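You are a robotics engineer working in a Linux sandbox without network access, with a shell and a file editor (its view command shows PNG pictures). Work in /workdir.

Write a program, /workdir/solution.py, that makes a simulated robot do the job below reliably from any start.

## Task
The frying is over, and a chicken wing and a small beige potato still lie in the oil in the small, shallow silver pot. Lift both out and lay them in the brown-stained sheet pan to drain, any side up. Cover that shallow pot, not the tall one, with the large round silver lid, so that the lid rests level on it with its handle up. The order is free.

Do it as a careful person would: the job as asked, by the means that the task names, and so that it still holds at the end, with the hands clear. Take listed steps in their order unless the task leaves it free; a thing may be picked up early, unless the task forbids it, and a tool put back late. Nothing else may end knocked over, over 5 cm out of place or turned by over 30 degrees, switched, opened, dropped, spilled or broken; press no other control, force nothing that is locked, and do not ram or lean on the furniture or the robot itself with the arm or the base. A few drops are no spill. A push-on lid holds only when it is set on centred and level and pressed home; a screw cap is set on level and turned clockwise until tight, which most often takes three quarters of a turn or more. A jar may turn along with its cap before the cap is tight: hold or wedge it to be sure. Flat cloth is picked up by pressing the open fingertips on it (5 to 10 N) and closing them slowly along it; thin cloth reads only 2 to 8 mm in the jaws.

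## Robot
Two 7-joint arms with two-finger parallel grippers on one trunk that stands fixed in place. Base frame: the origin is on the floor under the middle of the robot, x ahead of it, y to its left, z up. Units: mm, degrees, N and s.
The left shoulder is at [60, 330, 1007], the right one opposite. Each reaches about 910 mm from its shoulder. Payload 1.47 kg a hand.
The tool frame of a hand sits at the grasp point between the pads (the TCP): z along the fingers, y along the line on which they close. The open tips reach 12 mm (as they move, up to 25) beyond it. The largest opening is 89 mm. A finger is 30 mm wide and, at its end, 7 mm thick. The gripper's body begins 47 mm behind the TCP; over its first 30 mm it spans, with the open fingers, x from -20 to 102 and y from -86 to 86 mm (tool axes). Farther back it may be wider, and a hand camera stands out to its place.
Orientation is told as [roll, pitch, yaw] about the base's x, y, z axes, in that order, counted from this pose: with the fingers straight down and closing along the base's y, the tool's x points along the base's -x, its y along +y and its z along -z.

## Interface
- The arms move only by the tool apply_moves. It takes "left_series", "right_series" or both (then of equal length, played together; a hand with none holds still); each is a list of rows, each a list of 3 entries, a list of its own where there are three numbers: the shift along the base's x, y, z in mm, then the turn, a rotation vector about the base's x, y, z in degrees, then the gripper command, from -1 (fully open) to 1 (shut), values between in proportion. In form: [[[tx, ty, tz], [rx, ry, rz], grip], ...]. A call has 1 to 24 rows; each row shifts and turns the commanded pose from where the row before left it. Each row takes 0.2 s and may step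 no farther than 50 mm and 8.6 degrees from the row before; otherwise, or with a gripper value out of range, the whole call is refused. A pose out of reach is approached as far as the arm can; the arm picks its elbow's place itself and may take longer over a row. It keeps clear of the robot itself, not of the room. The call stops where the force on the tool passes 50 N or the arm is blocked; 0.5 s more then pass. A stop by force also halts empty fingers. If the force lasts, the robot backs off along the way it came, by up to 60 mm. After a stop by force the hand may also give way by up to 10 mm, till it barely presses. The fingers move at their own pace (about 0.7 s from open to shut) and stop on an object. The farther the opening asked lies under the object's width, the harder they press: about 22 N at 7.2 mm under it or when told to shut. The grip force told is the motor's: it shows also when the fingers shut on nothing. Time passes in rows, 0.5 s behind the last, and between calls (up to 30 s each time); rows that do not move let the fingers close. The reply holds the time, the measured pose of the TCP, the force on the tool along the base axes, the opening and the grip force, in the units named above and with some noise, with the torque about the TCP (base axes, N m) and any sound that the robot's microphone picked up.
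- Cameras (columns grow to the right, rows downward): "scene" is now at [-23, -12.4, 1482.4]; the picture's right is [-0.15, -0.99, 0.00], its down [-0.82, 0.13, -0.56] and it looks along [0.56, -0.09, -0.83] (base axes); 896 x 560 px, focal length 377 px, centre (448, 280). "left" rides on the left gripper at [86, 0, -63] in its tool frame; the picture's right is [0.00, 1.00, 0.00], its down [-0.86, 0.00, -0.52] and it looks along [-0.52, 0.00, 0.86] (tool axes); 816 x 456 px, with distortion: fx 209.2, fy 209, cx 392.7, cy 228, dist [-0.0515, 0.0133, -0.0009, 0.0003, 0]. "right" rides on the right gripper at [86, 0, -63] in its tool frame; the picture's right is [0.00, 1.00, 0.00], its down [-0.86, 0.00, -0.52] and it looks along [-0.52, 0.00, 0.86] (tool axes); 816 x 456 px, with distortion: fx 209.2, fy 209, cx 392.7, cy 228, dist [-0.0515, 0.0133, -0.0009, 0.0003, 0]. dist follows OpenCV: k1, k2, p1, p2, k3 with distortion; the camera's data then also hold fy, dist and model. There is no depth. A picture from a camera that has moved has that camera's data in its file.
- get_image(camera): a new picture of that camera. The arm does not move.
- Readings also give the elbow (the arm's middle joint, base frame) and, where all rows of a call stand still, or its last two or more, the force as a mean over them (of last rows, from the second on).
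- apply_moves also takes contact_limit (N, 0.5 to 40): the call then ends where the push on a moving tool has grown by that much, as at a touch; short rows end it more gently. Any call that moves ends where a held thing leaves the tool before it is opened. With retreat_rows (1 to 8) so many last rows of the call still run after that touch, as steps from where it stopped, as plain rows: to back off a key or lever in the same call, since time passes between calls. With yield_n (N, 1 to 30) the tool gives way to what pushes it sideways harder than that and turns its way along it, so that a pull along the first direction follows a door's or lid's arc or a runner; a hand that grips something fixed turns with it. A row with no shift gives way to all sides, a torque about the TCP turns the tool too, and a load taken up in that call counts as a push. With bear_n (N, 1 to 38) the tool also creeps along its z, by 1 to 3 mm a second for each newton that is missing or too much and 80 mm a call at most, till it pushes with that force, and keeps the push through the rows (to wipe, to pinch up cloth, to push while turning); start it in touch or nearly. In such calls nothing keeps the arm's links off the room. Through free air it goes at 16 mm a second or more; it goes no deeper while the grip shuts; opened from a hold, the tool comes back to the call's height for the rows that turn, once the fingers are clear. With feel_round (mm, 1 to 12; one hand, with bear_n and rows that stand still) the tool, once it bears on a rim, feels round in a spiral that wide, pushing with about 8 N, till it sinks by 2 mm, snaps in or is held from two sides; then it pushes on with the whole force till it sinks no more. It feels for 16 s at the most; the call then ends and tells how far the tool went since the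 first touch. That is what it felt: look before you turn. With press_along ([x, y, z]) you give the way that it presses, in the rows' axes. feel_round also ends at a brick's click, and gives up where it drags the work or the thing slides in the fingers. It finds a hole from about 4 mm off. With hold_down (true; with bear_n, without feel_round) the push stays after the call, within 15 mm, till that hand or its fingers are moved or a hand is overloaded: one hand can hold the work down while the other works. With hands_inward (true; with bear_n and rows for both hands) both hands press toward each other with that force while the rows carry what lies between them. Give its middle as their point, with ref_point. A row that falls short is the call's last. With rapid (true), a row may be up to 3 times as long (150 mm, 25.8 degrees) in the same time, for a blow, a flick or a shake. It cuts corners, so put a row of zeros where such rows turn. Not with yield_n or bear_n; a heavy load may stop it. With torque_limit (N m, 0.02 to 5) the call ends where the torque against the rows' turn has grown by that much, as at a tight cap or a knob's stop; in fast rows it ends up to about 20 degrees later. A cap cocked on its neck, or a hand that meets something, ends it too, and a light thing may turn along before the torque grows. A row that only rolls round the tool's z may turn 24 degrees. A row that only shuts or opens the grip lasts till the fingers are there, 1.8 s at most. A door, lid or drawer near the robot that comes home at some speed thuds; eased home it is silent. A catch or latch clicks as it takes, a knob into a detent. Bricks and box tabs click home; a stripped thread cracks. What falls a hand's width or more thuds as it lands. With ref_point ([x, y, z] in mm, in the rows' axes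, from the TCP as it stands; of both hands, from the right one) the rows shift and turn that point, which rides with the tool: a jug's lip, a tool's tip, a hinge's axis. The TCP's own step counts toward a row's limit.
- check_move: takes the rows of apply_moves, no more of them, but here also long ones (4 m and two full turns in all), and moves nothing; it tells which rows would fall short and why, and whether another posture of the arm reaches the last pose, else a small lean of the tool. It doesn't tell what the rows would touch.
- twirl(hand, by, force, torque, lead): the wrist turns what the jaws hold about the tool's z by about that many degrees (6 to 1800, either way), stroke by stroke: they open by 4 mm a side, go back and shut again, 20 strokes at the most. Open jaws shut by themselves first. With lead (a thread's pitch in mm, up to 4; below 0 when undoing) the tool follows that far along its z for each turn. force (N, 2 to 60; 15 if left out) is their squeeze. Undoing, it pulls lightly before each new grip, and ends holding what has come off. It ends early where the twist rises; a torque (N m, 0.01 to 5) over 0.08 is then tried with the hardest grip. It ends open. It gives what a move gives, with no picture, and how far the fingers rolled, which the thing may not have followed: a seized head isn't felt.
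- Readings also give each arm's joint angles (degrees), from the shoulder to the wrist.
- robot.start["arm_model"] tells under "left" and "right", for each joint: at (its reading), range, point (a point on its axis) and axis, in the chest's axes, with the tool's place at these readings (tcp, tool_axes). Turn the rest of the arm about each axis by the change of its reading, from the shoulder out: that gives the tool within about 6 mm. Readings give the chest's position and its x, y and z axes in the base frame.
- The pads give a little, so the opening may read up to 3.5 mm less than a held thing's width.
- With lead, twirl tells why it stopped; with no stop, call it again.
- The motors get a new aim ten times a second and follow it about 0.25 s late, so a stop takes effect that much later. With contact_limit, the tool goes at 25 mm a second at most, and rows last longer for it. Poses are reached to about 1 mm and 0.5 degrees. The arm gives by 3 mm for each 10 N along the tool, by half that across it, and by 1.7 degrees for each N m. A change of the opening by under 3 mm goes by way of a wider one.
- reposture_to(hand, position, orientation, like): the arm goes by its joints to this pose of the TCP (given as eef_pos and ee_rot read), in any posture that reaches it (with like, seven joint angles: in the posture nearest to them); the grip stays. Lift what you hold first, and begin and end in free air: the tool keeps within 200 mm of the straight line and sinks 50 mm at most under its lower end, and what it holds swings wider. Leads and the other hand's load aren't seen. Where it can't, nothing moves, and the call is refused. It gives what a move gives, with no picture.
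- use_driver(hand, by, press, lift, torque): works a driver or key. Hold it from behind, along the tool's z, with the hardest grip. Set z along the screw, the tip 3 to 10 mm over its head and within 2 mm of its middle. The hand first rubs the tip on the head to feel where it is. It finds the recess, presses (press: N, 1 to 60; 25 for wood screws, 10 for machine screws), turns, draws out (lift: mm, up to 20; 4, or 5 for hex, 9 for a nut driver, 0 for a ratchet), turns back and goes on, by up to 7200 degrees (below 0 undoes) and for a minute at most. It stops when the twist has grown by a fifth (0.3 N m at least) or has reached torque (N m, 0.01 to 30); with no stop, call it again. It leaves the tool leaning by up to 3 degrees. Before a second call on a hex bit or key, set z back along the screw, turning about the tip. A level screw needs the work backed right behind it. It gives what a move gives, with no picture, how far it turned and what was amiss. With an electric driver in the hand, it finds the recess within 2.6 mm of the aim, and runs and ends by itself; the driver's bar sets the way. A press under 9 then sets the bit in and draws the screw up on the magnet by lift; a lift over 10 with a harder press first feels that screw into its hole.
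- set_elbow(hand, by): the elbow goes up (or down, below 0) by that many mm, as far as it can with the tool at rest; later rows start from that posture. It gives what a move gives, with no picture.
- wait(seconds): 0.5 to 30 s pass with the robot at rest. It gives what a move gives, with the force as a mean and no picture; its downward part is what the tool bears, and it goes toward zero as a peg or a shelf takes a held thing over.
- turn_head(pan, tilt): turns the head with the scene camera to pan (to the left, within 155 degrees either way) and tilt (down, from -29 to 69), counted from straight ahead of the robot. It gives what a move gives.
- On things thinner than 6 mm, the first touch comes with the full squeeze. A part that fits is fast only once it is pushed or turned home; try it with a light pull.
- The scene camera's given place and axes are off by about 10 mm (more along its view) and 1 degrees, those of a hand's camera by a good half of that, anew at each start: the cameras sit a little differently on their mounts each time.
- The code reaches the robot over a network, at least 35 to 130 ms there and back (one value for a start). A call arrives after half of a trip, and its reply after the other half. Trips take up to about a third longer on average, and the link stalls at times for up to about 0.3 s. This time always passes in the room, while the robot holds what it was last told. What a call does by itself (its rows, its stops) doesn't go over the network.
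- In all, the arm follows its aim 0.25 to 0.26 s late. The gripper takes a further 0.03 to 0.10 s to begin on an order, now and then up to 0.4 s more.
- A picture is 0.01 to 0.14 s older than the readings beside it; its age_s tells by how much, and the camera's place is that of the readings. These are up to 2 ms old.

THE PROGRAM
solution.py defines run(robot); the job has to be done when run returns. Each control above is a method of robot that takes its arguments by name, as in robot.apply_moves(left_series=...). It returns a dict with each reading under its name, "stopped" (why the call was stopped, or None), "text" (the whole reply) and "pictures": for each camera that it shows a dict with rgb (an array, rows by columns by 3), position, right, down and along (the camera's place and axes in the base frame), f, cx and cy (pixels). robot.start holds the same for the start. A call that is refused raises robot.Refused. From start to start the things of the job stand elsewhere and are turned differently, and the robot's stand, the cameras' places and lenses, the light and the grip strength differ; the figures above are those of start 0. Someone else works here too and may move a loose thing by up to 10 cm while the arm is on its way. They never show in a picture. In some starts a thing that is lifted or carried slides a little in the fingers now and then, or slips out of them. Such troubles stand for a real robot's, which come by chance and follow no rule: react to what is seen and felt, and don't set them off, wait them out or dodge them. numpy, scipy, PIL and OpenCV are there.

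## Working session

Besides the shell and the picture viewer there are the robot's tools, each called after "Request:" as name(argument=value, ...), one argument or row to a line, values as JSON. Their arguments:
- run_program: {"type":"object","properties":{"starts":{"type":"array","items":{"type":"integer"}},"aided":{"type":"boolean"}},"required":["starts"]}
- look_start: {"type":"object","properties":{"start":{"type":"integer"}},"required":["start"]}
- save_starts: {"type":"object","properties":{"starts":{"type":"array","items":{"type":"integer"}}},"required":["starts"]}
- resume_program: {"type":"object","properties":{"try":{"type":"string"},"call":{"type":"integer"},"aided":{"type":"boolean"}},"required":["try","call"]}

Start 0 reads:
t: 0.0
left_eef_pos: [319.2, -26.6, 1137.9]
left_ee_rot: [0.0, 0.0, 0.0]
left_contact_force: [0.5, -0.3, 0.3]
left_wrist_torque: [-0.01, 0.0, 0.0]
left_gripper_width: 88.5
left_grip_force: 0.1
left_joint angles: [49.6, -5.7, 4.1, 95.1, 0.4, 90.6, -126.3]
left_elbow: [71.6, 309.4, 1303.1]
right_eef_pos: [399.5, -501.2, 1107.2]
right_ee_rot: [0.0, 0.0, 0.0]
right_contact_force: [0.1, -0.5, 0.2]
right_wrist_torque: [0.02, 0.03, -0.03]
right_gripper_width: 88.6
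right_grip_force: 0.0
right_joint angles: [-66.0, -22.4, 30.8, 112.4, 11.3, 87.2, 142.3]
right_elbow: [54.4, -256.9, 1294.2]
chest position: [0.0, -0.2, 1006.8]
chest axes: [[1.0, 0.0002, 0.0], [-0.0002, 1.0, 0.0], [0.0, 0.0, 1.0]]
head pan, tilt: [-8.9, 55.6]
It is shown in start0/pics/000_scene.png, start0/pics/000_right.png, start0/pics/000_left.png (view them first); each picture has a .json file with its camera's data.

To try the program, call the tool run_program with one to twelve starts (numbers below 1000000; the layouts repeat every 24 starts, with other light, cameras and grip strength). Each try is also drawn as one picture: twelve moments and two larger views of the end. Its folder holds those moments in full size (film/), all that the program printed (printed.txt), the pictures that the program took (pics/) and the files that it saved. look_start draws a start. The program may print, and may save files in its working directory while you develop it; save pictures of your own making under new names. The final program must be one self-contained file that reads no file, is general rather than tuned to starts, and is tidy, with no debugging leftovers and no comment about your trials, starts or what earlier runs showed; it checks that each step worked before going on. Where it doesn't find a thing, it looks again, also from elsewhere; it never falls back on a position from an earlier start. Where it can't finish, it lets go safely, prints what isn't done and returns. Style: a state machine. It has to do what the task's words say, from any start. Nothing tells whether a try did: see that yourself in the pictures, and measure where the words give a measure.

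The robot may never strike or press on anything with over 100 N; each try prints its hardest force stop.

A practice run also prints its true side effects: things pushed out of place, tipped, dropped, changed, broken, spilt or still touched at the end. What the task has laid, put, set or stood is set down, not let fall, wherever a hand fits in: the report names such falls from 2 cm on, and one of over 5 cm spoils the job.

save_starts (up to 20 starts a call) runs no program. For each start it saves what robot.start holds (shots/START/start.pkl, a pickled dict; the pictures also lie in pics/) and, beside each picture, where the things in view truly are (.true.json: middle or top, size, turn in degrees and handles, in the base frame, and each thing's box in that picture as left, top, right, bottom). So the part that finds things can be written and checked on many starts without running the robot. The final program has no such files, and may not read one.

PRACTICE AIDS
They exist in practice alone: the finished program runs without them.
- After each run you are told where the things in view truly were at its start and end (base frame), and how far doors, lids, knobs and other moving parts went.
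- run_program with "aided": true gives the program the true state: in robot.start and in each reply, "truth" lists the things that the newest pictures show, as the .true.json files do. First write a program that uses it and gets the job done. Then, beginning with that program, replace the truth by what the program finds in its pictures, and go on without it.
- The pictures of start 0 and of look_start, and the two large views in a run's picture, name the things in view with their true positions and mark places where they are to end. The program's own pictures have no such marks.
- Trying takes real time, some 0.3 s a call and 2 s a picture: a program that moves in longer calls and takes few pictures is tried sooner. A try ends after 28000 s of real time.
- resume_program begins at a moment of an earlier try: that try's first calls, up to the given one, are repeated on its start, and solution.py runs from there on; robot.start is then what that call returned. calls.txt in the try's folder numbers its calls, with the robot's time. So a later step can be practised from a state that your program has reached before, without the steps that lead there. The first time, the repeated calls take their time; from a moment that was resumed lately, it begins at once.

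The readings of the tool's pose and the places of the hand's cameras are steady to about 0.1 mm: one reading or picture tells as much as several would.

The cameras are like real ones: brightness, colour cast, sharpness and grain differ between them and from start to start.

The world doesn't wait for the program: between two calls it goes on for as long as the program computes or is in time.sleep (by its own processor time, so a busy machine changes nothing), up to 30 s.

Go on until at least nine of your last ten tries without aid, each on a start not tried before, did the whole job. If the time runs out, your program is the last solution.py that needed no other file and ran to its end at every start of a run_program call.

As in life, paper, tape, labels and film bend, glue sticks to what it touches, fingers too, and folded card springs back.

```bash
cd /workdir; ls -laR . | head -50; cat start0/pics/*.json; nproc; free -g; python3 -c "import cv2, scipy, numpy, sys; print(cv2.__version__, scipy.__version__, numpy.__version__, sys.version)"; pip list 2>/dev/null
```

```text
.:
total 16
drwxr-xr-x  4 agent agent 4096 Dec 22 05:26 .
drwxr-xr-x 22 root  root  4096 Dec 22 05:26 ..
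drwxr-xr-x  2 agent agent 4096 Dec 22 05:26 pics
drwxr-xr-x  3 agent agent 4096 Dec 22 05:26 start0

./pics:
total 8
drwxr-xr-x 2 agent agent 4096 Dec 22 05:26 .
drwxr-xr-x 4 agent agent 4096 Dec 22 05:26 ..

./start0:
total 12
drwxr-xr-x 3 agent agent 4096 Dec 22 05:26 .
drwxr-xr-x 4 agent agent 4096 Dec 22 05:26 ..
drwxr-xr-x 2 agent agent 4096 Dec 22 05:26 pics

./start0/pics:
total 1572
drwxr-xr-x 2 agent agent   4096 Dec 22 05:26 .
drwxr-xr-x 3 agent agent   4096 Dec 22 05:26 ..
-rw-r--r-- 1 agent agent    274 Jan  1  1970 000_left.json
-rw-r--r-- 1 agent agent 492111 Jan  1  1970 000_left.png
-rw-r--r-- 1 agent agent    274 Jan  1  1970 000_right.json
-rw-r--r-- 1 agent agent 495164 Jan  1  1970 000_right.png
-rw-r--r-- 1 agent agent    197 Jan  1  1970 000_scene.json
-rw-r--r-- 1 agent agent 594652 Jan  1  1970 000_scene.png
{"position": [233.1, -26.3, 1201.7], "right": [0.0006, 1.0, -0.0006], "down": [0.8561, -0.0002, 0.5167], "along": [0.5167, -0.0008, -0.8561], "f": 209.2, "cx": 392.7, "cy": 228.0, "fy": 209.0, "dist": [-0.0515, 0.0133, -0.0009, 0.0003, 0], "model": "radial", "age_s": 0.032}{"position": [312.2, -500.7, 1168.8], "right": [0.0003, 1.0, -0.0008], "down": [0.8561, 0.0001, 0.5169], "along": [0.5169, -0.0008, -0.8561], "f": 209.2, "cx": 392.7, "cy": 228.0, "fy": 209.0, "dist": [-0.0515, 0.0133, -0.0009, 0.0003, 0], "model": "radial", "age_s": 0.049}{"position": [-23.0, -12.4, 1482.4], "right": [-0.1548, -0.9879, 0.0], "down": [-0.8156, 0.1278, -0.5644], "along": [0.5576, -0.0874, -0.8255], "f": 377.2, "cx": 448.0, "cy": 280.0, "age_s": 0.037}2
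               total        used        free      shared  buff/cache   available
Mem:               3           0           3           0           0           3
Swap:              0           0           0
4.12.0 1.16.1 2.3.5 3.13.15 (main, Aug  5 2026, 12:25:43) [GCC 15.3.0]
```

View /workdir/start0/pics/000_scene.png

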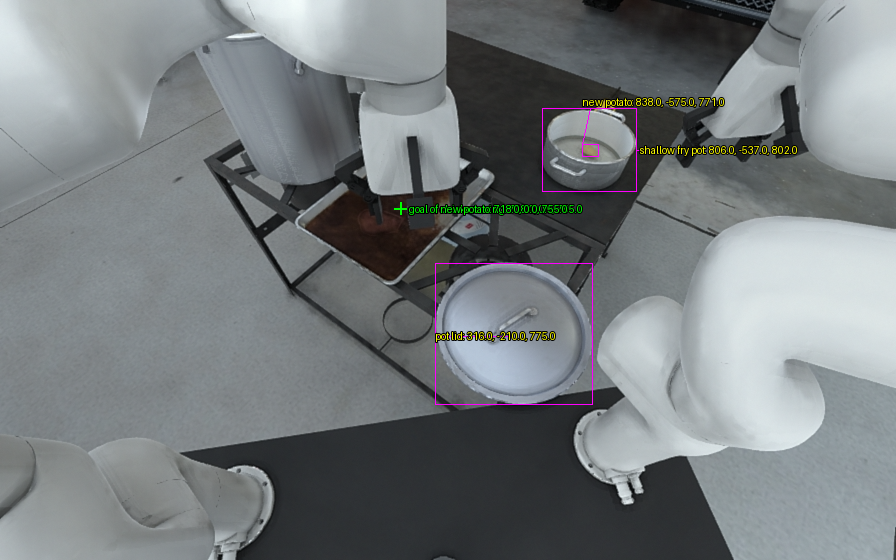

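View /workdir/start0/pics/000_right.png

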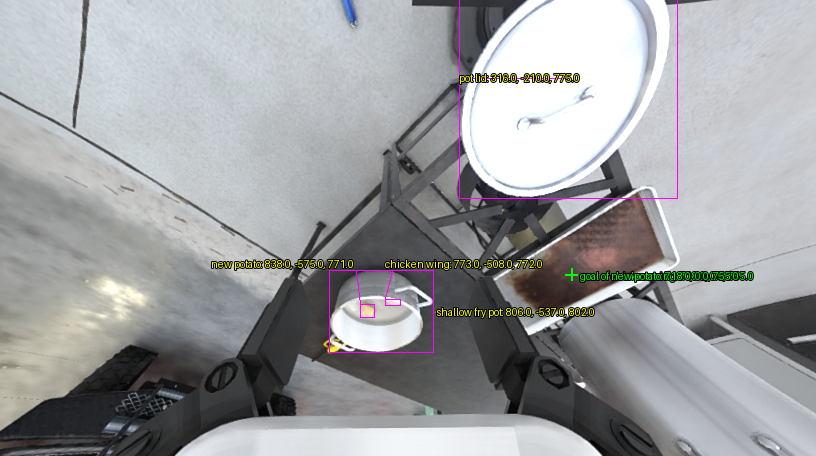

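View /workdir/start0/pics/000_left.png

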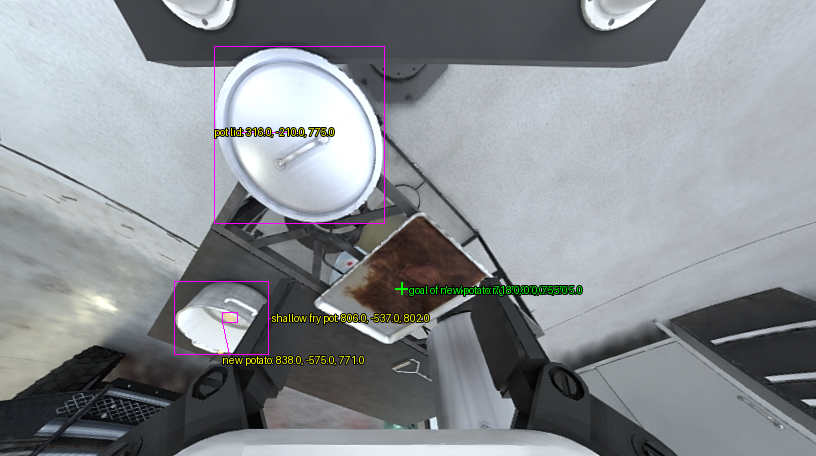

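Request:
save_starts(
  starts=[0,1,2,3,4,5,6,7,8,9,10,11,12,13,14,15,16,17,18,19],
)

```text
shots/0: start.pkl, pics/000_scene.true.json, pics/000_right.true.json, pics/000_left.true.json
shots/1: start.pkl, pics/000_scene.true.json, pics/000_right.true.json, pics/000_left.true.json
shots/2: start.pkl, pics/000_scene.true.json, pics/000_right.true.json, pics/000_left.true.json
shots/3: start.pkl, pics/000_scene.true.json, pics/000_right.true.json, pics/000_left.true.json
shots/4: start.pkl, pics/000_scene.true.json, pics/000_right.true.json, pics/000_left.true.json
shots/5: start.pkl, pics/000_scene.true.json, pics/000_right.true.json, pics/000_left.true.json
shots/6: start.pkl, pics/000_scene.true.json, pics/000_right.true.json, pics/000_left.true.json
shots/7: start.pkl, pics/000_scene.true.json, pics/000_right.true.json, pics/000_left.true.json
shots/8: start.pkl, pics/000_scene.true.json, pics/000_right.true.json, pics/000_left.true.json
shots/9: start.pkl, pics/000_scene.true.json, pics/000_right.true.json, pics/000_left.true.json
shots/10: start.pkl, pics/000_scene.true.json, pics/000_right.true.json, pics/000_left.true.json
shots/11: start.pkl, pics/000_scene.true.json, pics/000_right.true.json, pics/000_left.true.json
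shots/12: start.pkl, pics/000_scene.true.json, pics/000_right.true.json, pics/000_left.true.json
shots/13: start.pkl, pics/000_scene.true.json, pics/000_right.true.json, pics/000_left.true.json
shots/14: start.pkl, pics/000_scene.true.json, pics/000_right.true.json, pics/000_left.true.json
shots/15: start.pkl, pics/000_scene.true.json, pics/000_right.true.json, pics/000_left.true.json
shots/16: start.pkl, pics/000_scene.true.json, pics/000_right.true.json, pics/000_left.true.json
shots/17: start.pkl, pics/000_scene.true.json, pics/000_right.true.json, pics/000_left.true.json
shots/18: start.pkl, pics/000_scene.true.json, pics/000_right.true.json, pics/000_left.true.json
shots/19: start.pkl, pics/000_scene.true.json, pics/000_right.true.json, pics/000_left.true.json
```

Request:
save_starts(
  starts=[20,21,22,23,24,25,26,27,48,49],
)

```text
shots/20: start.pkl, pics/000_scene.true.json, pics/000_right.true.json, pics/000_left.true.json
shots/21: start.pkl, pics/000_scene.true.json, pics/000_right.true.json, pics/000_left.true.json
shots/22: start.pkl, pics/000_scene.true.json, pics/000_right.true.json, pics/000_left.true.json
shots/23: start.pkl, pics/000_scene.true.json, pics/000_right.true.json, pics/000_left.true.json
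shots/24: start.pkl, pics/000_scene.true.json, pics/000_right.true.json, pics/000_left.true.json
shots/25: start.pkl, pics/000_scene.true.json, pics/000_right.true.json, pics/000_left.true.json
shots/26: start.pkl, pics/000_scene.true.json, pics/000_right.true.json, pics/000_left.true.json
shots/27: start.pkl, pics/000_scene.true.json, pics/000_right.true.json, pics/000_left.true.json
shots/48: start.pkl, pics/000_scene.true.json, pics/000_right.true.json, pics/000_left.true.json
shots/49: start.pkl, pics/000_scene.true.json, pics/000_right.true.json, pics/000_left.true.json
```

```bash
cd /workdir; ls -R shots/0; cat shots/0/pics/*.true.json; python3 -c "
import pickle
d=pickle.load(open('shots/0/start.pkl','rb'))
for k,v in d.items():
    if k=='pictures':
        for c,p in v.items(): print(c,{a:(b if a!='rgb' else b.shape) for a,b in p.items()})
    else: print(repr(k),v)
"
```

```text
shots/0:
pics
start.pkl

shots/0/pics:
000_left.json
000_left.png
000_left.true.json
000_right.json
000_right.png
000_right.true.json
000_scene.json
000_scene.png
000_scene.true.json
{"time_s": 0.0, "things": [{"name": "chicken wing", "centre": [773.0, -508.0, 772.0], "size": [95.0, 37.0, 33.0], "yaw": -135.0, "tilt": 14, "foot_top_z": [750.0, 794.0]}, {"name": "stained sheet pan", "top": [718.0, 0.0, 755.0], "size": [290.0, 410.0], "yaw": -135.0}, {"name": "new potato", "centre": [838.0, -575.0, 771.0], "size": [52.0, 40.0, 34.0], "yaw": -135.0, "tilt": 15, "foot_top_z": [748.0, 795.0], "box": [222, 312, 237, 322]}, {"name": "pot lid", "centre": [316.0, -210.0, 775.0], "size": [330.0, 330.0, 45.0], "yaw": -64.0, "tilt": 0, "foot_top_z": [752.0, 797.0], "handles": [[316.0, -210.0, 792.0]], "box": [214, 46, 384, 223]}, {"name": "shallow fry pot", "centre": [806.0, -537.0, 802.0], "size":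 [329.0, 230.0, 100.0], "yaw": -45.0, "tilt": 0, "foot_top_z": [752.0, 852.0], "handles": [[695.0, -426.0, 840.0], [917.0, -648.0, 840.0]], "box": [174, 281, 268, 354]}]}{"time_s": 0.0, "things": [{"name": "chicken wing", "centre": [773.0, -508.0, 772.0], "size": [95.0, 37.0, 33.0], "yaw": -135.0, "tilt": 14, "foot_top_z": [750.0, 794.0], "box": [385, 299, 400, 305]}, {"name": "stained sheet pan", "top": [718.0, 0.0, 755.0], "size": [290.0, 410.0], "yaw": -135.0}, {"name": "new potato", "centre": [838.0, -575.0, 771.0], "size": [52.0, 40.0, 34.0], "yaw": -135.0, "tilt": 15, "foot_top_z": [748.0, 795.0], "box": [360, 304, 374, 317]}, {"name": "pot lid", "centre": [316.0, -210.0, 775.0], "size": [330.0, 330.0, 45.0], "yaw": -64.0, "tilt": 0, "foot_top_z": [752.0, 797.0], "handles": [[316.0, -210.0, 792.0]], "box": [459, -41, 677, 198]}, {"name": "shallow fry pot", "centre": [806.0, -537.0, 802.0], "size": [329.0, 230.0, 100.0], "yaw": -45.0, "tilt": 0, "foot_top_z": [752.0, 852.0], "handles": [[695.0, -426.0, 840.0], [917.0, -648.0, 840.0]], "box": [329, 270, 433, 352]}]}{"time_s": 0.0, "things": [{"name": "chicken wing", "centre": [773.0, -508.0, 772.0], "size": [95.0, 37.0, 33.0], "yaw": -135.0, "tilt": 14, "foot_top_z": [750.0, 794.0]}, {"name": "stained sheet pan", "top": [718.0, 0.0, 755.0], "size": [290.0, 410.0], "yaw": -135.0}, {"name": "new potato", "centre": [838.0, -575.0, 771.0], "size": [52.0, 40.0, 34.0], "yaw": -135.0, "tilt": 15, "foot_top_z": [748.0, 795.0], "box": [582, 144, 598, 156]}, {"name": "pot lid", "centre": [316.0, -210.0, 775.0], "size": [330.0, 330.0, 45.0], "yaw": -64.0, "tilt": 0, "foot_top_z": [752.0, 797.0], "handles": [[316.0, -210.0, 792.0]], "box": [435, 263, 592, 404]}, {"name": "shallow fry pot", "centre": [806.0, -537.0, 802.0], "size":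 [329.0, 230.0, 100.0], "yaw": -45.0, "tilt": 0, "foot_top_z": [752.0, 852.0], "handles": [[695.0, -426.0, 840.0], [917.0, -648.0, 840.0]], "box": [542, 108, 636, 191]}]}'stopped' None
'text' t: 0.0
left_eef_pos: [319.2, -26.6, 1137.9]
left_ee_rot: [0.0, 0.0, 0.0]
left_contact_force: [0.5, -0.3, 0.3]
left_wrist_torque: [-0.01, 0.0, 0.0]
left_gripper_width: 88.5
left_grip_force: 0.1
left_joint angles: [49.6, -5.7, 4.1, 95.1, 0.4, 90.6, -126.3]
left_elbow: [71.6, 309.4, 1303.1]
right_eef_pos: [399.5, -501.2, 1107.2]
right_ee_rot: [0.0, 0.0, 0.0]
right_contact_force: [0.1, -0.5, 0.2]
right_wrist_torque: [0.02, 0.03, -0.03]
right_gripper_width: 88.6
right_grip_force: 0.0
right_joint angles: [-66.0, -22.4, 30.8, 112.4, 11.3, 87.2, 142.3]
right_elbow: [54.4, -256.9, 1294.2]
chest position: [0.0, -0.2, 1006.8]
chest axes: [[1.0, 0.0002, 0.0], [-0.0002, 1.0, 0.0], [0.0, 0.0, 1.0]]
head pan, tilt: [-8.9, 55.6]
't' 0.0
'left_eef_pos' [319.2, -26.6, 1137.9]
'left_ee_rot' [0.0, 0.0, 0.0]
'left_contact_force' [0.5, -0.3, 0.3]
'left_wrist_torque' [-0.01, 0.0, 0.0]
'left_gripper_width' 88.5
'left_grip_force' 0.1
'left_joint angles' [49.6, -5.7, 4.1, 95.1, 0.4, 90.6, -126.3]
'left_elbow' [71.6, 309.4, 1303.1]
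'right_eef_pos' [399.5, -501.2, 1107.2]
'right_ee_rot' [0.0, 0.0, 0.0]
'right_contact_force' [0.1, -0.5, 0.2]
'right_wrist_torque' [0.02, 0.03, -0.03]
'right_gripper_width' 88.6
'right_grip_force' 0.0
'right_joint angles' [-66.0, -22.4, 30.8, 112.4, 11.3, 87.2, 142.3]
'right_elbow' [54.4, -256.9, 1294.2]
'chest position' [0.0, -0.2, 1006.8]
'chest axes' [[1.0, 0.0002, 0.0], [-0.0002, 1.0, 0.0], [0.0, 0.0, 1.0]]
'head pan, tilt' [-8.9, 55.6]
scene {'position': array([ -23. ,  -12.4, 1482.4]), 'right': array([-0.1548, -0.9879,  0.    ]), 'down': array([-0.8156,  0.1278, -0.5644]), 'along': array([ 0.5576, -0.0874, -0.8255]), 'f': 377.2, 'cx': 448.0, 'cy': 280.0, 'age_s': 0.037, 'rgb': (560, 896, 3)}
right {'position': array([ 312.2, -500.7, 1168.8]), 'right': array([ 3.e-04,  1.e+00, -8.e-04]), 'down': array([8.561e-01, 1.000e-04, 5.169e-01]), 'along': array([ 5.169e-01, -8.000e-04, -8.561e-01]), 'f': 209.2, 'cx': 392.7, 'cy': 228.0, 'fy': 209.0, 'dist': array([-0.0515,  0.0133, -0.0009,  0.0003,  0.    ]), 'model': 'radial', 'age_s': 0.049, 'rgb': (456, 816, 3)}
left {'position': array([ 233.1,  -26.3, 1201.7]), 'right': array([ 6.e-04,  1.e+00, -6.e-04]), 'down': array([ 8.561e-01, -2.000e-04,  5.167e-01]), 'along': array([ 5.167e-01, -8.000e-04, -8.561e-01]), 'f': 209.2, 'cx': 392.7, 'cy': 228.0, 'fy': 209.0, 'dist': array([-0.0515,  0.0133, -0.0009,  0.0003,  0.    ]), 'model': 'radial', 'age_s': 0.032, 'rgb': (456, 816, 3)}
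'arm_model' {'left': {'at': [49.59, -5.68, 4.07, 95.08, 0.4, 90.6, -126.34], 'range': [[-175.0, 175.0], [-116.0, 118.0], [-175.0, 175.0], [-3.0, 181.0], [-175.0, 175.0], [-95.0, 178.0], [-175.0, 175.0]], 'point': [[60.0, 330.0, 0.0], [60.0, 330.0, 0.0], [41.2, 352.1, 291.6], [72.1, 310.0, 296.7], [274.2, 34.5, 377.8], [274.2, 34.5, 377.8], [319.3, -26.7, 280.8]], 'axis': [[0.0, 0.0, -1.0], [0.7614, 0.6483, 0.0], [0.0642, -0.0754, -0.9951], [0.8053, 0.5928, 0.007], [-0.5928, 0.8053, -0.0104], [0.8054, 0.5928, 0.0001], [0.0, -0.0001, 1.0]], 'slides': [False, False, False, False, False, False, False], 'tcp': [319.3, -26.7, 131.0], 'tool_axes': [[-1.0, -0.0002, 0.0], [-0.0002, 1.0, 0.0001], [0.0, 0.0001, -1.0]]}, 'right': {'at': [-66.0, -22.38, 30.8, 112.37, 11.26, 87.15, 142.29], 'range': [[-175.0, 175.0], [-116.0, 118.0], [-175.0, 175.0], [-3.0, 181.0], [-175.0, 175.0], [-95.0, 178.0], [-175.0, 175.0]], 'point': [[60.0, -330.0, 0.0], [60.0, -330.0, 0.0], [14.6, -228.1, 270.9], [56.1, -255.3, 288.1], [339.0, -454.8, 347.1], [339.0, -454.8, 347.1], [399.2, -501.2, 250.1]], 'axis': [[0.0, 0.0, 1.0], [0.9135, 0.4068, 0.0], [-0.1549, 0.3478, 0.9247], [0.5921, 0.782, -0.1949], [0.7903, -0.6107, -0.0495], [0.6115, 0.7913, 0.0001], [0.0002, 0.0, -1.0]], 'slides': [False, False, False, False, False, False, False], 'tcp': [399.2, -501.2, 100.3], 'tool_axes': [[-1.0, -0.0002, -0.0002], [-0.0002, 1.0, 0.0], [0.0002, 0.0, -1.0]]}}
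```

```bash
cd /workdir; cat > tl.py <<'E'
import json,glob,pickle,numpy as np
def truth(s):
    T={}
    for f in glob.glob(f'shots/{s}/pics/*.true.json'):
        for t in json.load(open(f))['things']: T[t['name']]=t
    return T
def start(s): return pickle.load(open(f'shots/{s}/start.pkl','rb'))
E
python3 -c "
from tl import *
for s in list(range(28))+[48,49]:
    T=truth(s); d=start(s)
    print(s, 'L',d['left_eef_pos'],d['left_ee_rot'],'R',d['right_eef_pos'],d['right_ee_rot'],d['head pan, tilt'],d['chest position'], d['pictures']['scene']['f'],d['pictures']['left']['f'])
    for n,t in sorted(T.items()): print('    ',n,t.get('centre',t.get('top')),t['size'],t['yaw'],t.get('tilt'),t.get('foot_top_z'))
"
python3 -c "
from PIL import Image
for k in range(2):
  W=Image.new('RGB',(3*672,4*420))
  for i in range(12):
    W.paste(Image.open(f'shots/{k*12+i}/pics/000_scene.png').resize((672,420)),((i%3)*672,(i//3)*420))
  W.save(f'm{k}.png')
"
```

```text
0 L [319.2, -26.6, 1137.9] [0.0, 0.0, 0.0] R [399.5, -501.2, 1107.2] [0.0, 0.0, 0.0] [-8.9, 55.6] [0.0, -0.2, 1006.8] 377.2 209.2
     chicken wing [773.0, -508.0, 772.0] [95.0, 37.0, 33.0] -135.0 14 [750.0, 794.0]
     new potato [838.0, -575.0, 771.0] [52.0, 40.0, 34.0] -135.0 15 [748.0, 795.0]
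     pot lid [316.0, -210.0, 775.0] [330.0, 330.0, 45.0] -64.0 0 [752.0, 797.0]
     shallow fry pot [806.0, -537.0, 802.0] [329.0, 230.0, 100.0] -45.0 0 [752.0, 852.0]
     stained sheet pan [718.0, 0.0, 755.0] [290.0, 410.0] -135.0 None None
1 L [389.5, 41.3, 1094.0] [0.0, 0.0, 0.0] R [427.8, -477.1, 1036.8] [0.0, 0.0, 0.0] [8.7, 60.4] [0.0, -0.1, 1007.2] 334.5 209.2
     new potato [873.0, -469.0, 771.0] [52.0, 40.0, 34.0] -135.0 15 [748.0, 795.0]
     pot lid [375.0, -155.0, 775.0] [330.0, 330.0, 45.0] -37.0 0 [752.0, 797.0]
     shallow fry pot [842.0, -431.0, 802.0] [329.0, 230.0, 100.0] -45.0 0 [752.0, 852.0]
     stained sheet pan [754.0, 106.0, 755.0] [290.0, 410.0] -135.0 None None
2 L [388.9, -45.3, 1103.5] [0.0, 0.0, 0.0] R [382.2, -514.2, 1083.3] [0.0, 0.0, 0.0] [-24.2, 52.7] [-0.1, -0.1, 1006.9] 335.5 209.2
     new potato [803.0, -610.0, 771.0] [52.0, 40.0, 34.0] -135.0 15 [748.0, 795.0]
     pot lid [342.0, -243.0, 775.0] [330.0, 330.0, 45.0] -52.0 0 [752.0, 797.0]
     shallow fry pot [771.0, -573.0, 802.0] [329.0, 230.0, 100.0] -45.0 0 [752.0, 852.0]
     stained sheet pan [683.0, -35.0, 755.0] [290.0, 410.0] -135.0 None None
3 L [319.2, -29.8, 1138.0] [0.0, 0.0, 0.0] R [350.5, -374.2, 1106.4] [0.0, 0.0, 0.0] [-16.5, 54.3] [-0.1, -0.2, 1007.1] 425.7 209.2
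     new potato [838.0, -575.0, 771.0] [52.0, 40.0, 34.0] -135.0 15 [748.0, 795.0]
     pot lid [371.0, -153.0, 775.0] [330.0, 330.0, 45.0] -46.0 0 [752.0, 797.0]
     shallow fry pot [806.0, -537.0, 802.0] [329.0, 230.0, 100.0] -45.0 0 [752.0, 852.0]
     stained sheet pan [718.0, 0.0, 755.0] [290.0, 410.0] -135.0 None None
4 L [351.0, 531.8, 1138.0] [0.0, 0.0, 0.0] R [462.9, 11.7, 1064.2] [0.0, 0.0, 0.0] [27.9, 48.9] [0.1, 0.0, 1006.9] 367.6 209.2
     new potato [899.0, 436.0, 771.0] [52.0, 40.0, 34.0] -90.0 15 [748.0, 795.0]
     pot lid [442.0, 305.0, 775.0] [330.0, 330.0, 45.0] -56.0 0 [752.0, 797.0]
     shallow fry pot [850.0, 440.0, 802.0] [329.0, 230.0, 100.0] 0.0 0 [752.0, 852.0]
     stained sheet pan [408.0, 758.0, 765.0] [326.0, 452.0, 26.0] -89.0 0 [752.0, 778.0]
5 L [389.9, 37.4, 1059.2] [0.0, 0.0, 0.0] R [357.2, -294.0, 1107.1] [0.0, 0.0, 0.0] [-7.7, 55.6] [0.1, 0.0, 1007.0] 445.8 209.2
     new potato [873.0, -469.0, 771.0] [52.0, 40.0, 34.0] -135.0 15 [748.0, 795.0]
     pot lid [373.0, -110.0, 775.0] [330.0, 330.0, 45.0] -61.0 0 [752.0, 797.0]
     shallow fry pot [842.0, -431.0, 802.0] [329.0, 230.0, 100.0] -45.0 0 [752.0, 852.0]
     stained sheet pan [754.0, 106.0, 755.0] [290.0, 410.0] -135.0 None None
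6 L [387.3, 58.0, 1101.6] [0.0, 0.0, 0.0] R [367.6, -387.4, 1084.6] [0.0, 0.0, 0.0] [4.8, 60.8] [-0.1, -0.1, 1006.9] 440.1 209.2
     new potato [873.0, -469.0, 771.0] [52.0, 40.0, 34.0] -135.0 15 [748.0, 795.0]
     pot lid [389.0, -68.0, 775.0] [330.0, 330.0, 45.0] -58.0 0 [752.0, 797.0]
     shallow fry pot [842.0, -431.0, 802.0] [329.0, 230.0, 100.0] -45.0 0 [752.0, 852.0]
     stained sheet pan [754.0, 106.0, 755.0] [290.0, 410.0] -135.0 None None
7 L [389.9, -38.3, 1077.6] [0.0, 0.0, 0.0] R [433.7, -329.9, 1077.8] [0.0, 0.0, 0.0] [-19.2, 61.0] [-0.0, 0.1, 1007.1] 336.7 209.2
     new potato [803.0, -611.0, 771.0] [52.0, 40.0, 34.0] -135.0 15 [748.0, 795.0]
     pot lid [292.0, -249.0, 775.0] [330.0, 330.0, 45.0] 86.0 0 [752.0, 797.0]
     shallow fry pot [771.0, -573.0, 802.0] [329.0, 230.0, 100.0] -45.0 0 [752.0, 852.0]
     stained sheet pan [683.0, -35.0, 765.0] [326.0, 452.0, 26.0] -134.0 0 [752.0, 778.0]
8 L [318.4, -35.1, 1138.1] [0.0, 0.0, 0.0] R [378.3, -431.4, 1132.4] [0.0, 0.0, 0.0] [-17.3, 53.7] [-0.0, -0.1, 1007.1] 348.8 209.2
     chicken wing [738.0, -544.0, 772.0] [95.0, 37.0, 33.0] -135.0 14 [750.0, 794.0]
     new potato [803.0, -610.0, 771.0] [52.0, 40.0, 34.0] -135.0 15 [748.0, 795.0]
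     pot lid [327.0, -327.0, 775.0] [330.0, 330.0, 45.0] 126.0 0 [752.0, 797.0]
     shallow fry pot [771.0, -573.0, 802.0] [329.0, 230.0, 100.0] -45.0 0 [752.0, 852.0]
     stained sheet pan [683.0, -35.0, 755.0] [290.0, 410.0] -135.0 None None
9 L [456.7, -74.8, 1037.2] [0.0, 0.0, 0.0] R [422.6, -481.7, 1043.6] [0.0, 0.0, 0.0] [-26.8, 55.4] [-0.1, -0.1, 1007.1] 448.9 209.2
     new potato [803.0, -610.0, 771.0] [52.0, 40.0, 34.0] -135.0 15 [748.0, 795.0]
     pot lid [315.0, -228.0, 775.0] [330.0, 330.0, 45.0] 128.0 0 [752.0, 797.0]
     shallow fry pot [771.0, -573.0, 802.0] [329.0, 230.0, 100.0] -45.0 0 [752.0, 852.0]
     stained sheet pan [683.0, -35.0, 765.0] [326.0, 452.0, 26.0] -134.0 0 [752.0, 778.0]
10 L [389.8, 36.4, 1051.9] [0.0, 0.0, 0.0] R [392.0, -409.6, 1093.1] [0.0, 0.0, 0.0] [-11.0, 59.8] [0.0, 0.0, 1006.9] 376.6 209.2
     new potato [873.0, -469.0, 771.0] [52.0, 40.0, 34.0] -135.0 15 [748.0, 795.0]
     pot lid [395.0, -102.0, 775.0] [330.0, 330.0, 45.0] -109.0 0 [752.0, 797.0]
     shallow fry pot [842.0, -431.0, 802.0] [329.0, 230.0, 100.0] -45.0 0 [752.0, 852.0]
     stained sheet pan [754.0, 106.0, 755.0] [290.0, 410.0] -135.0 None None
11 L [317.9, 40.2, 1138.2] [0.0, -0.1, 0.1] R [377.6, -329.3, 1121.7] [0.0, 0.0, 0.0] [-5.7, 51.0] [-0.0, 0.0, 1007.1] 371.3 209.2
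     new potato [873.0, -469.0, 771.0] [52.0, 40.0, 34.0] -135.0 15 [748.0, 795.0]
     pot lid [484.0, -232.0, 775.0] [330.0, 330.0, 45.0] -34.0 0 [752.0, 797.0]
     shallow fry pot [842.0, -431.0, 802.0] [329.0, 230.0, 100.0] -45.0 0 [752.0, 852.0]
     stained sheet pan [754.0, 106.0, 755.0] [290.0, 410.0] -135.0 None None
12 L [385.9, -66.3, 1058.4] [0.0, 0.0, 0.0] R [397.5, -502.5, 1079.2] [0.0, 0.0, 0.0] [-9.0, 62.7] [-0.1, -0.0, 1007.1] 352.6 209.2
     chicken wing [738.0, -544.0, 772.0] [95.0, 37.0, 33.0] -135.0 14 [750.0, 794.0]
     new potato [803.0, -611.0, 771.0] [52.0, 40.0, 34.0] -135.0 15 [748.0, 795.0]
     pot lid [320.0, -272.0, 775.0] [330.0, 330.0, 45.0] -26.0 0 [752.0, 797.0]
     shallow fry pot [771.0, -573.0, 802.0] [329.0, 230.0, 100.0] -45.0 0 [752.0, 852.0]
     stained sheet pan [683.0, -35.0, 765.0] [326.0, 452.0, 26.0] -134.0 0 [752.0, 778.0]
13 L [389.2, -43.9, 1076.4] [0.0, 0.0, 0.0] R [433.9, -330.2, 1076.5] [0.0, 0.0, 0.0] [-14.7, 59.0] [-0.2, 0.1, 1007.1] 412.4 209.2
     new potato [803.0, -611.0, 771.0] [52.0, 40.0, 34.0] -135.0 15 [748.0, 795.0]
     pot lid [281.0, -224.0, 775.0] [330.0, 330.0, 45.0] 137.0 0 [752.0, 797.0]
     shallow fry pot [771.0, -573.0, 802.0] [329.0, 230.0, 100.0] -45.0 0 [752.0, 852.0]
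     stained sheet pan [683.0, -35.0, 765.0] [326.0, 452.0, 26.0] -134.0 0 [752.0, 778.0]
14 L [434.5, 159.3, 1038.1] [0.0, 0.0, 0.0] R [350.9, -174.0, 1104.0] [0.0, 0.0, 0.0] [11.4, 60.5] [0.0, -0.0, 1006.9] 337.0 209.2
     new potato [944.0, -328.0, 771.0] [52.0, 40.0, 34.0] -135.0 15 [748.0, 795.0]
     pot lid [508.0, -41.0, 775.0] [330.0, 330.0, 45.0] 111.0 0 [752.0, 797.0]
     shallow fry pot [912.0, -290.0, 802.0] [329.0, 230.0, 100.0] -45.0 0 [752.0, 852.0]
     stained sheet pan [707.0, 328.0, 765.0] [326.0, 452.0, 26.0] 44.0 0 [752.0, 778.0]
15 L [462.7, -15.0, 1082.4] [0.0, 0.0, 0.0] R [398.7, -318.6, 1135.8] [0.0, 0.0, 0.0] [-3.8, 59.0] [0.0, 0.0, 1007.0] 354.5 209.2
     new potato [873.0, -469.0, 771.0] [52.0, 40.0, 34.0] -135.0 15 [748.0, 795.0]
     pot lid [364.0, -146.0, 775.0] [330.0, 330.0, 45.0] 66.0 0 [752.0, 797.0]
     shallow fry pot [842.0, -431.0, 802.0] [329.0, 230.0, 100.0] -45.0 0 [752.0, 852.0]
     stained sheet pan [754.0, 106.0, 755.0] [290.0, 410.0] -135.0 None None
16 L [462.2, -20.8, 1075.5] [0.0, 0.0, 0.0] R [404.1, -368.5, 1033.8] [0.0, -0.2, 0.0] [-5.5, 58.4] [0.1, -0.2, 1007.1] 401.0 209.2
     new potato [873.0, -469.0, 771.0] [52.0, 40.0, 34.0] -135.0 15 [748.0, 795.0]
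     pot lid [429.0, -163.0, 775.0] [330.0, 330.0, 45.0] -81.0 0 [752.0, 797.0]
     shallow fry pot [842.0, -431.0, 802.0] [329.0, 230.0, 100.0] -45.0 0 [752.0, 852.0]
     stained sheet pan [754.0, 106.0, 755.0] [290.0, 410.0] -135.0 None None
17 L [463.0, -1.1, 1082.0] [0.0, 0.0, 0.0] R [384.3, -402.9, 1077.1] [0.0, 0.0, 0.0] [-12.1, 57.4] [0.0, 0.1, 1007.0] 400.0 209.2
     new potato [873.0, -469.0, 771.0] [52.0, 40.0, 34.0] -135.0 15 [748.0, 795.0]
     pot lid [444.0, -187.0, 775.0] [330.0, 330.0, 45.0] 85.0 0 [752.0, 797.0]
     shallow fry pot [842.0, -431.0, 802.0] [329.0, 230.0, 100.0] -45.0 0 [752.0, 852.0]
     stained sheet pan [754.0, 106.0, 765.0] [326.0, 452.0, 26.0] -134.0 0 [752.0, 778.0]
18 L [360.7, 384.2, 1120.2] [0.0, 0.0, 0.0] R [384.6, 73.8, 1080.2] [0.0, 0.0, 0.0] [31.2, 46.1] [0.1, -0.2, 1006.9] 348.3 209.2
     new potato [899.0, 436.0, 771.0] [52.0, 40.0, 34.0] -90.0 15 [748.0, 795.0]
     pot lid [448.0, 309.0, 775.0] [330.0, 330.0, 45.0] 12.0 0 [752.0, 797.0]
     shallow fry pot [850.0, 440.0, 802.0] [329.0, 230.0, 100.0] 0.0 0 [752.0, 852.0]
     stained sheet pan [408.0, 758.0, 755.0] [290.0, 410.0] -90.0 None None
19 L [317.5, 41.3, 1138.1] [0.0, 0.0, 0.0] R [429.3, -371.4, 1062.1] [0.0, 0.0, 0.0] [-6.7, 57.8] [0.1, 0.1, 1007.3] 405.7 209.2
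     new potato [873.0, -469.0, 771.0] [52.0, 40.0, 34.0] -135.0 15 [748.0, 795.0]
     pot lid [396.0, -55.0, 775.0] [330.0, 330.0, 45.0] 129.0 0 [752.0, 797.0]
     shallow fry pot [842.0, -431.0, 802.0] [329.0, 230.0, 100.0] -45.0 0 [752.0, 852.0]
     stained sheet pan [754.0, 106.0, 755.0] [290.0, 410.0] -135.0 None None
20 L [463.0, -2.3, 1091.5] [0.0, 0.0, 0.0] R [434.8, -375.2, 1067.2] [0.0, 0.0, 0.0] [-18.5, 58.6] [-0.0, -0.1, 1007.1] 418.1 209.2
     new potato [873.0, -469.0, 771.0] [52.0, 40.0, 34.0] -135.0 15 [748.0, 795.0]
     pot lid [349.0, -123.0, 775.0] [330.0, 330.0, 45.0] -175.0 0 [752.0, 797.0]
     shallow fry pot [842.0, -431.0, 802.0] [329.0, 230.0, 100.0] -45.0 0 [752.0, 852.0]
     stained sheet pan [754.0, 106.0, 755.0] [290.0, 410.0] -135.0 None None
21 L [391.7, 1.7, 1122.3] [0.0, 0.0, 0.0] R [455.8, -377.1, 1048.2] [-0.1, -0.1, 0.0] [-7.7, 47.0] [0.0, -0.1, 1006.9] 448.4 209.2
     new potato [873.0, -469.0, 771.0] [52.0, 40.0, 34.0] -135.0 15 [748.0, 795.0]
     pot lid [524.0, -242.0, 775.0] [330.0, 330.0, 45.0] -132.0 0 [752.0, 797.0]
     shallow fry pot [842.0, -431.0, 802.0] [329.0, 230.0, 100.0] -45.0 0 [752.0, 852.0]
     stained sheet pan [754.0, 106.0, 755.0] [290.0, 410.0] -135.0 None None
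22 L [390.2, 33.6, 1050.0] [0.0, 0.0, 0.0] R [365.3, -284.8, 1133.9] [0.0, 0.0, 0.0] [-15.5, 51.8] [-0.1, -0.2, 1007.0] 346.2 209.2
     new potato [873.0, -469.0, 771.0] [52.0, 40.0, 34.0] -135.0 15 [748.0, 795.0]
     pot lid [358.0, -147.0, 775.0] [330.0, 330.0, 45.0] 62.0 0 [752.0, 797.0]
     shallow fry pot [842.0, -431.0, 802.0] [329.0, 230.0, 100.0] -45.0 0 [752.0, 852.0]
     stained sheet pan [754.0, 106.0, 755.0] [290.0, 410.0] -135.0 None None
23 L [462.6, -14.5, 1078.8] [0.0, 0.0, 0.0] R [420.2, -329.4, 1043.9] [-0.1, -0.1, 0.0] [-7.3, 51.7] [-0.0, -0.0, 1006.9] 378.0 209.2
     new potato [873.0, -469.0, 771.0] [52.0, 40.0, 34.0] -135.0 15 [748.0, 795.0]
     pot lid [379.0, -177.0, 775.0] [330.0, 330.0, 45.0] 60.0 0 [752.0, 797.0]
     shallow fry pot [842.0, -431.0, 802.0] [329.0, 230.0, 100.0] -45.0 0 [752.0, 852.0]
     stained sheet pan [754.0, 106.0, 755.0] [290.0, 410.0] -135.0 None None
24 L [388.7, -47.5, 1075.4] [0.0, 0.0, 0.0] R [385.0, -522.5, 1102.8] [0.0, 0.0, 0.0] [-19.1, 56.1] [-0.1, 0.1, 1007.0] 414.0 209.2
     chicken wing [773.0, -508.0, 772.0] [95.0, 37.0, 33.0] -135.0 14 [750.0, 794.0]
     new potato [838.0, -575.0, 771.0] [52.0, 40.0, 34.0] -135.0 15 [748.0, 795.0]
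     pot lid [316.0, -210.0, 775.0] [330.0, 330.0, 45.0] -64.0 0 [752.0, 797.0]
     shallow fry pot [806.0, -537.0, 802.0] [329.0, 230.0, 100.0] -45.0 0 [752.0, 852.0]
     stained sheet pan [718.0, 0.0, 755.0] [290.0, 410.0] -135.0 None None
25 L [319.5, 24.6, 1138.1] [0.0, -0.2, 0.1] R [356.0, -295.7, 1116.6] [0.0, 0.0, 0.0] [8.5, 54.2] [0.1, -0.0, 1007.1] 339.7 209.2
     new potato [873.0, -469.0, 771.0] [52.0, 40.0, 34.0] -135.0 15 [748.0, 795.0]
     pot lid [375.0, -155.0, 775.0] [330.0, 330.0, 45.0] -37.0 0 [752.0, 797.0]
     shallow fry pot [842.0, -431.0, 802.0] [329.0, 230.0, 100.0] -45.0 0 [752.0, 852.0]
     stained sheet pan [754.0, 106.0, 755.0] [290.0, 410.0] -135.0 None None
26 L [318.5, -34.8, 1137.9] [0.0, 0.0, 0.0] R [350.6, -536.4, 1123.9] [0.0, 0.0, 0.0] [-26.0, 56.8] [0.2, 0.0, 1007.0] 343.8 209.2
     chicken wing [738.0, -544.0, 772.0] [95.0, 37.0, 33.0] -135.0 14 [750.0, 794.0]
     new potato [803.0, -611.0, 771.0] [52.0, 40.0, 34.0] -135.0 15 [748.0, 795.0]
     pot lid [342.0, -243.0, 775.0] [330.0, 330.0, 45.0] -52.0 0 [752.0, 797.0]
     shallow fry pot [771.0, -573.0, 802.0] [329.0, 230.0, 100.0] -45.0 0 [752.0, 852.0]
     stained sheet pan [683.0, -35.0, 755.0] [290.0, 410.0] -135.0 None None
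27 L [386.7, -61.8, 1066.9] [0.0, 0.0, 0.0] R [379.5, -456.3, 1093.1] [0.0, 0.0, 0.0] [-18.7, 54.2] [0.2, -0.0, 1007.1] 407.9 209.2
     new potato [838.0, -575.0, 771.0] [52.0, 40.0, 34.0] -135.0 15 [748.0, 795.0]
     pot lid [371.0, -153.0, 775.0] [330.0, 330.0, 45.0] -46.0 0 [752.0, 797.0]
     shallow fry pot [806.0, -537.0, 802.0] [329.0, 230.0, 100.0] -45.0 0 [752.0, 852.0]
     stained sheet pan [718.0, 0.0, 755.0] [290.0, 410.0] -135.0 None None
48 L [456.5, -75.6, 1028.6] [0.0, 0.0, 0.0] R [415.3, -488.2, 1042.6] [0.0, 0.0, 0.0] [-12.2, 56.3] [-0.1, 0.0, 1007.1] 402.2 209.2
     new potato [838.0, -575.0, 771.0] [52.0, 40.0, 34.0] -135.0 15 [748.0, 795.0]
     pot lid [316.0, -210.0, 775.0] [330.0, 330.0, 45.0] -64.0 0 [752.0, 797.0]
     shallow fry pot [806.0, -537.0, 802.0] [329.0, 230.0, 100.0] -45.0 0 [752.0, 852.0]
     stained sheet pan [718.0, 0.0, 765.0] [326.0, 452.0, 26.0] -134.0 0 [752.0, 778.0]
49 L [390.1, 36.1, 1054.4] [0.0, 0.0, 0.0] R [442.3, -463.5, 1063.5] [0.0, 0.0, 0.0] [-11.0, 54.8] [-0.0, -0.0, 1006.9] 341.6 209.2
     chicken wing [808.0, -402.0, 772.0] [95.0, 37.0, 33.0] -135.0 14 [750.0, 794.0]
     new potato [873.0, -469.0, 771.0] [52.0, 40.0, 34.0] -135.0 15 [748.0, 795.0]
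     pot lid [375.0, -155.0, 775.0] [330.0, 330.0, 45.0] -37.0 0 [752.0, 797.0]
     shallow fry pot [842.0, -431.0, 802.0] [329.0, 230.0, 100.0] -45.0 0 [752.0, 852.0]
     stained sheet pan [754.0, 106.0, 755.0] [290.0, 410.0] -135.0 None None
```

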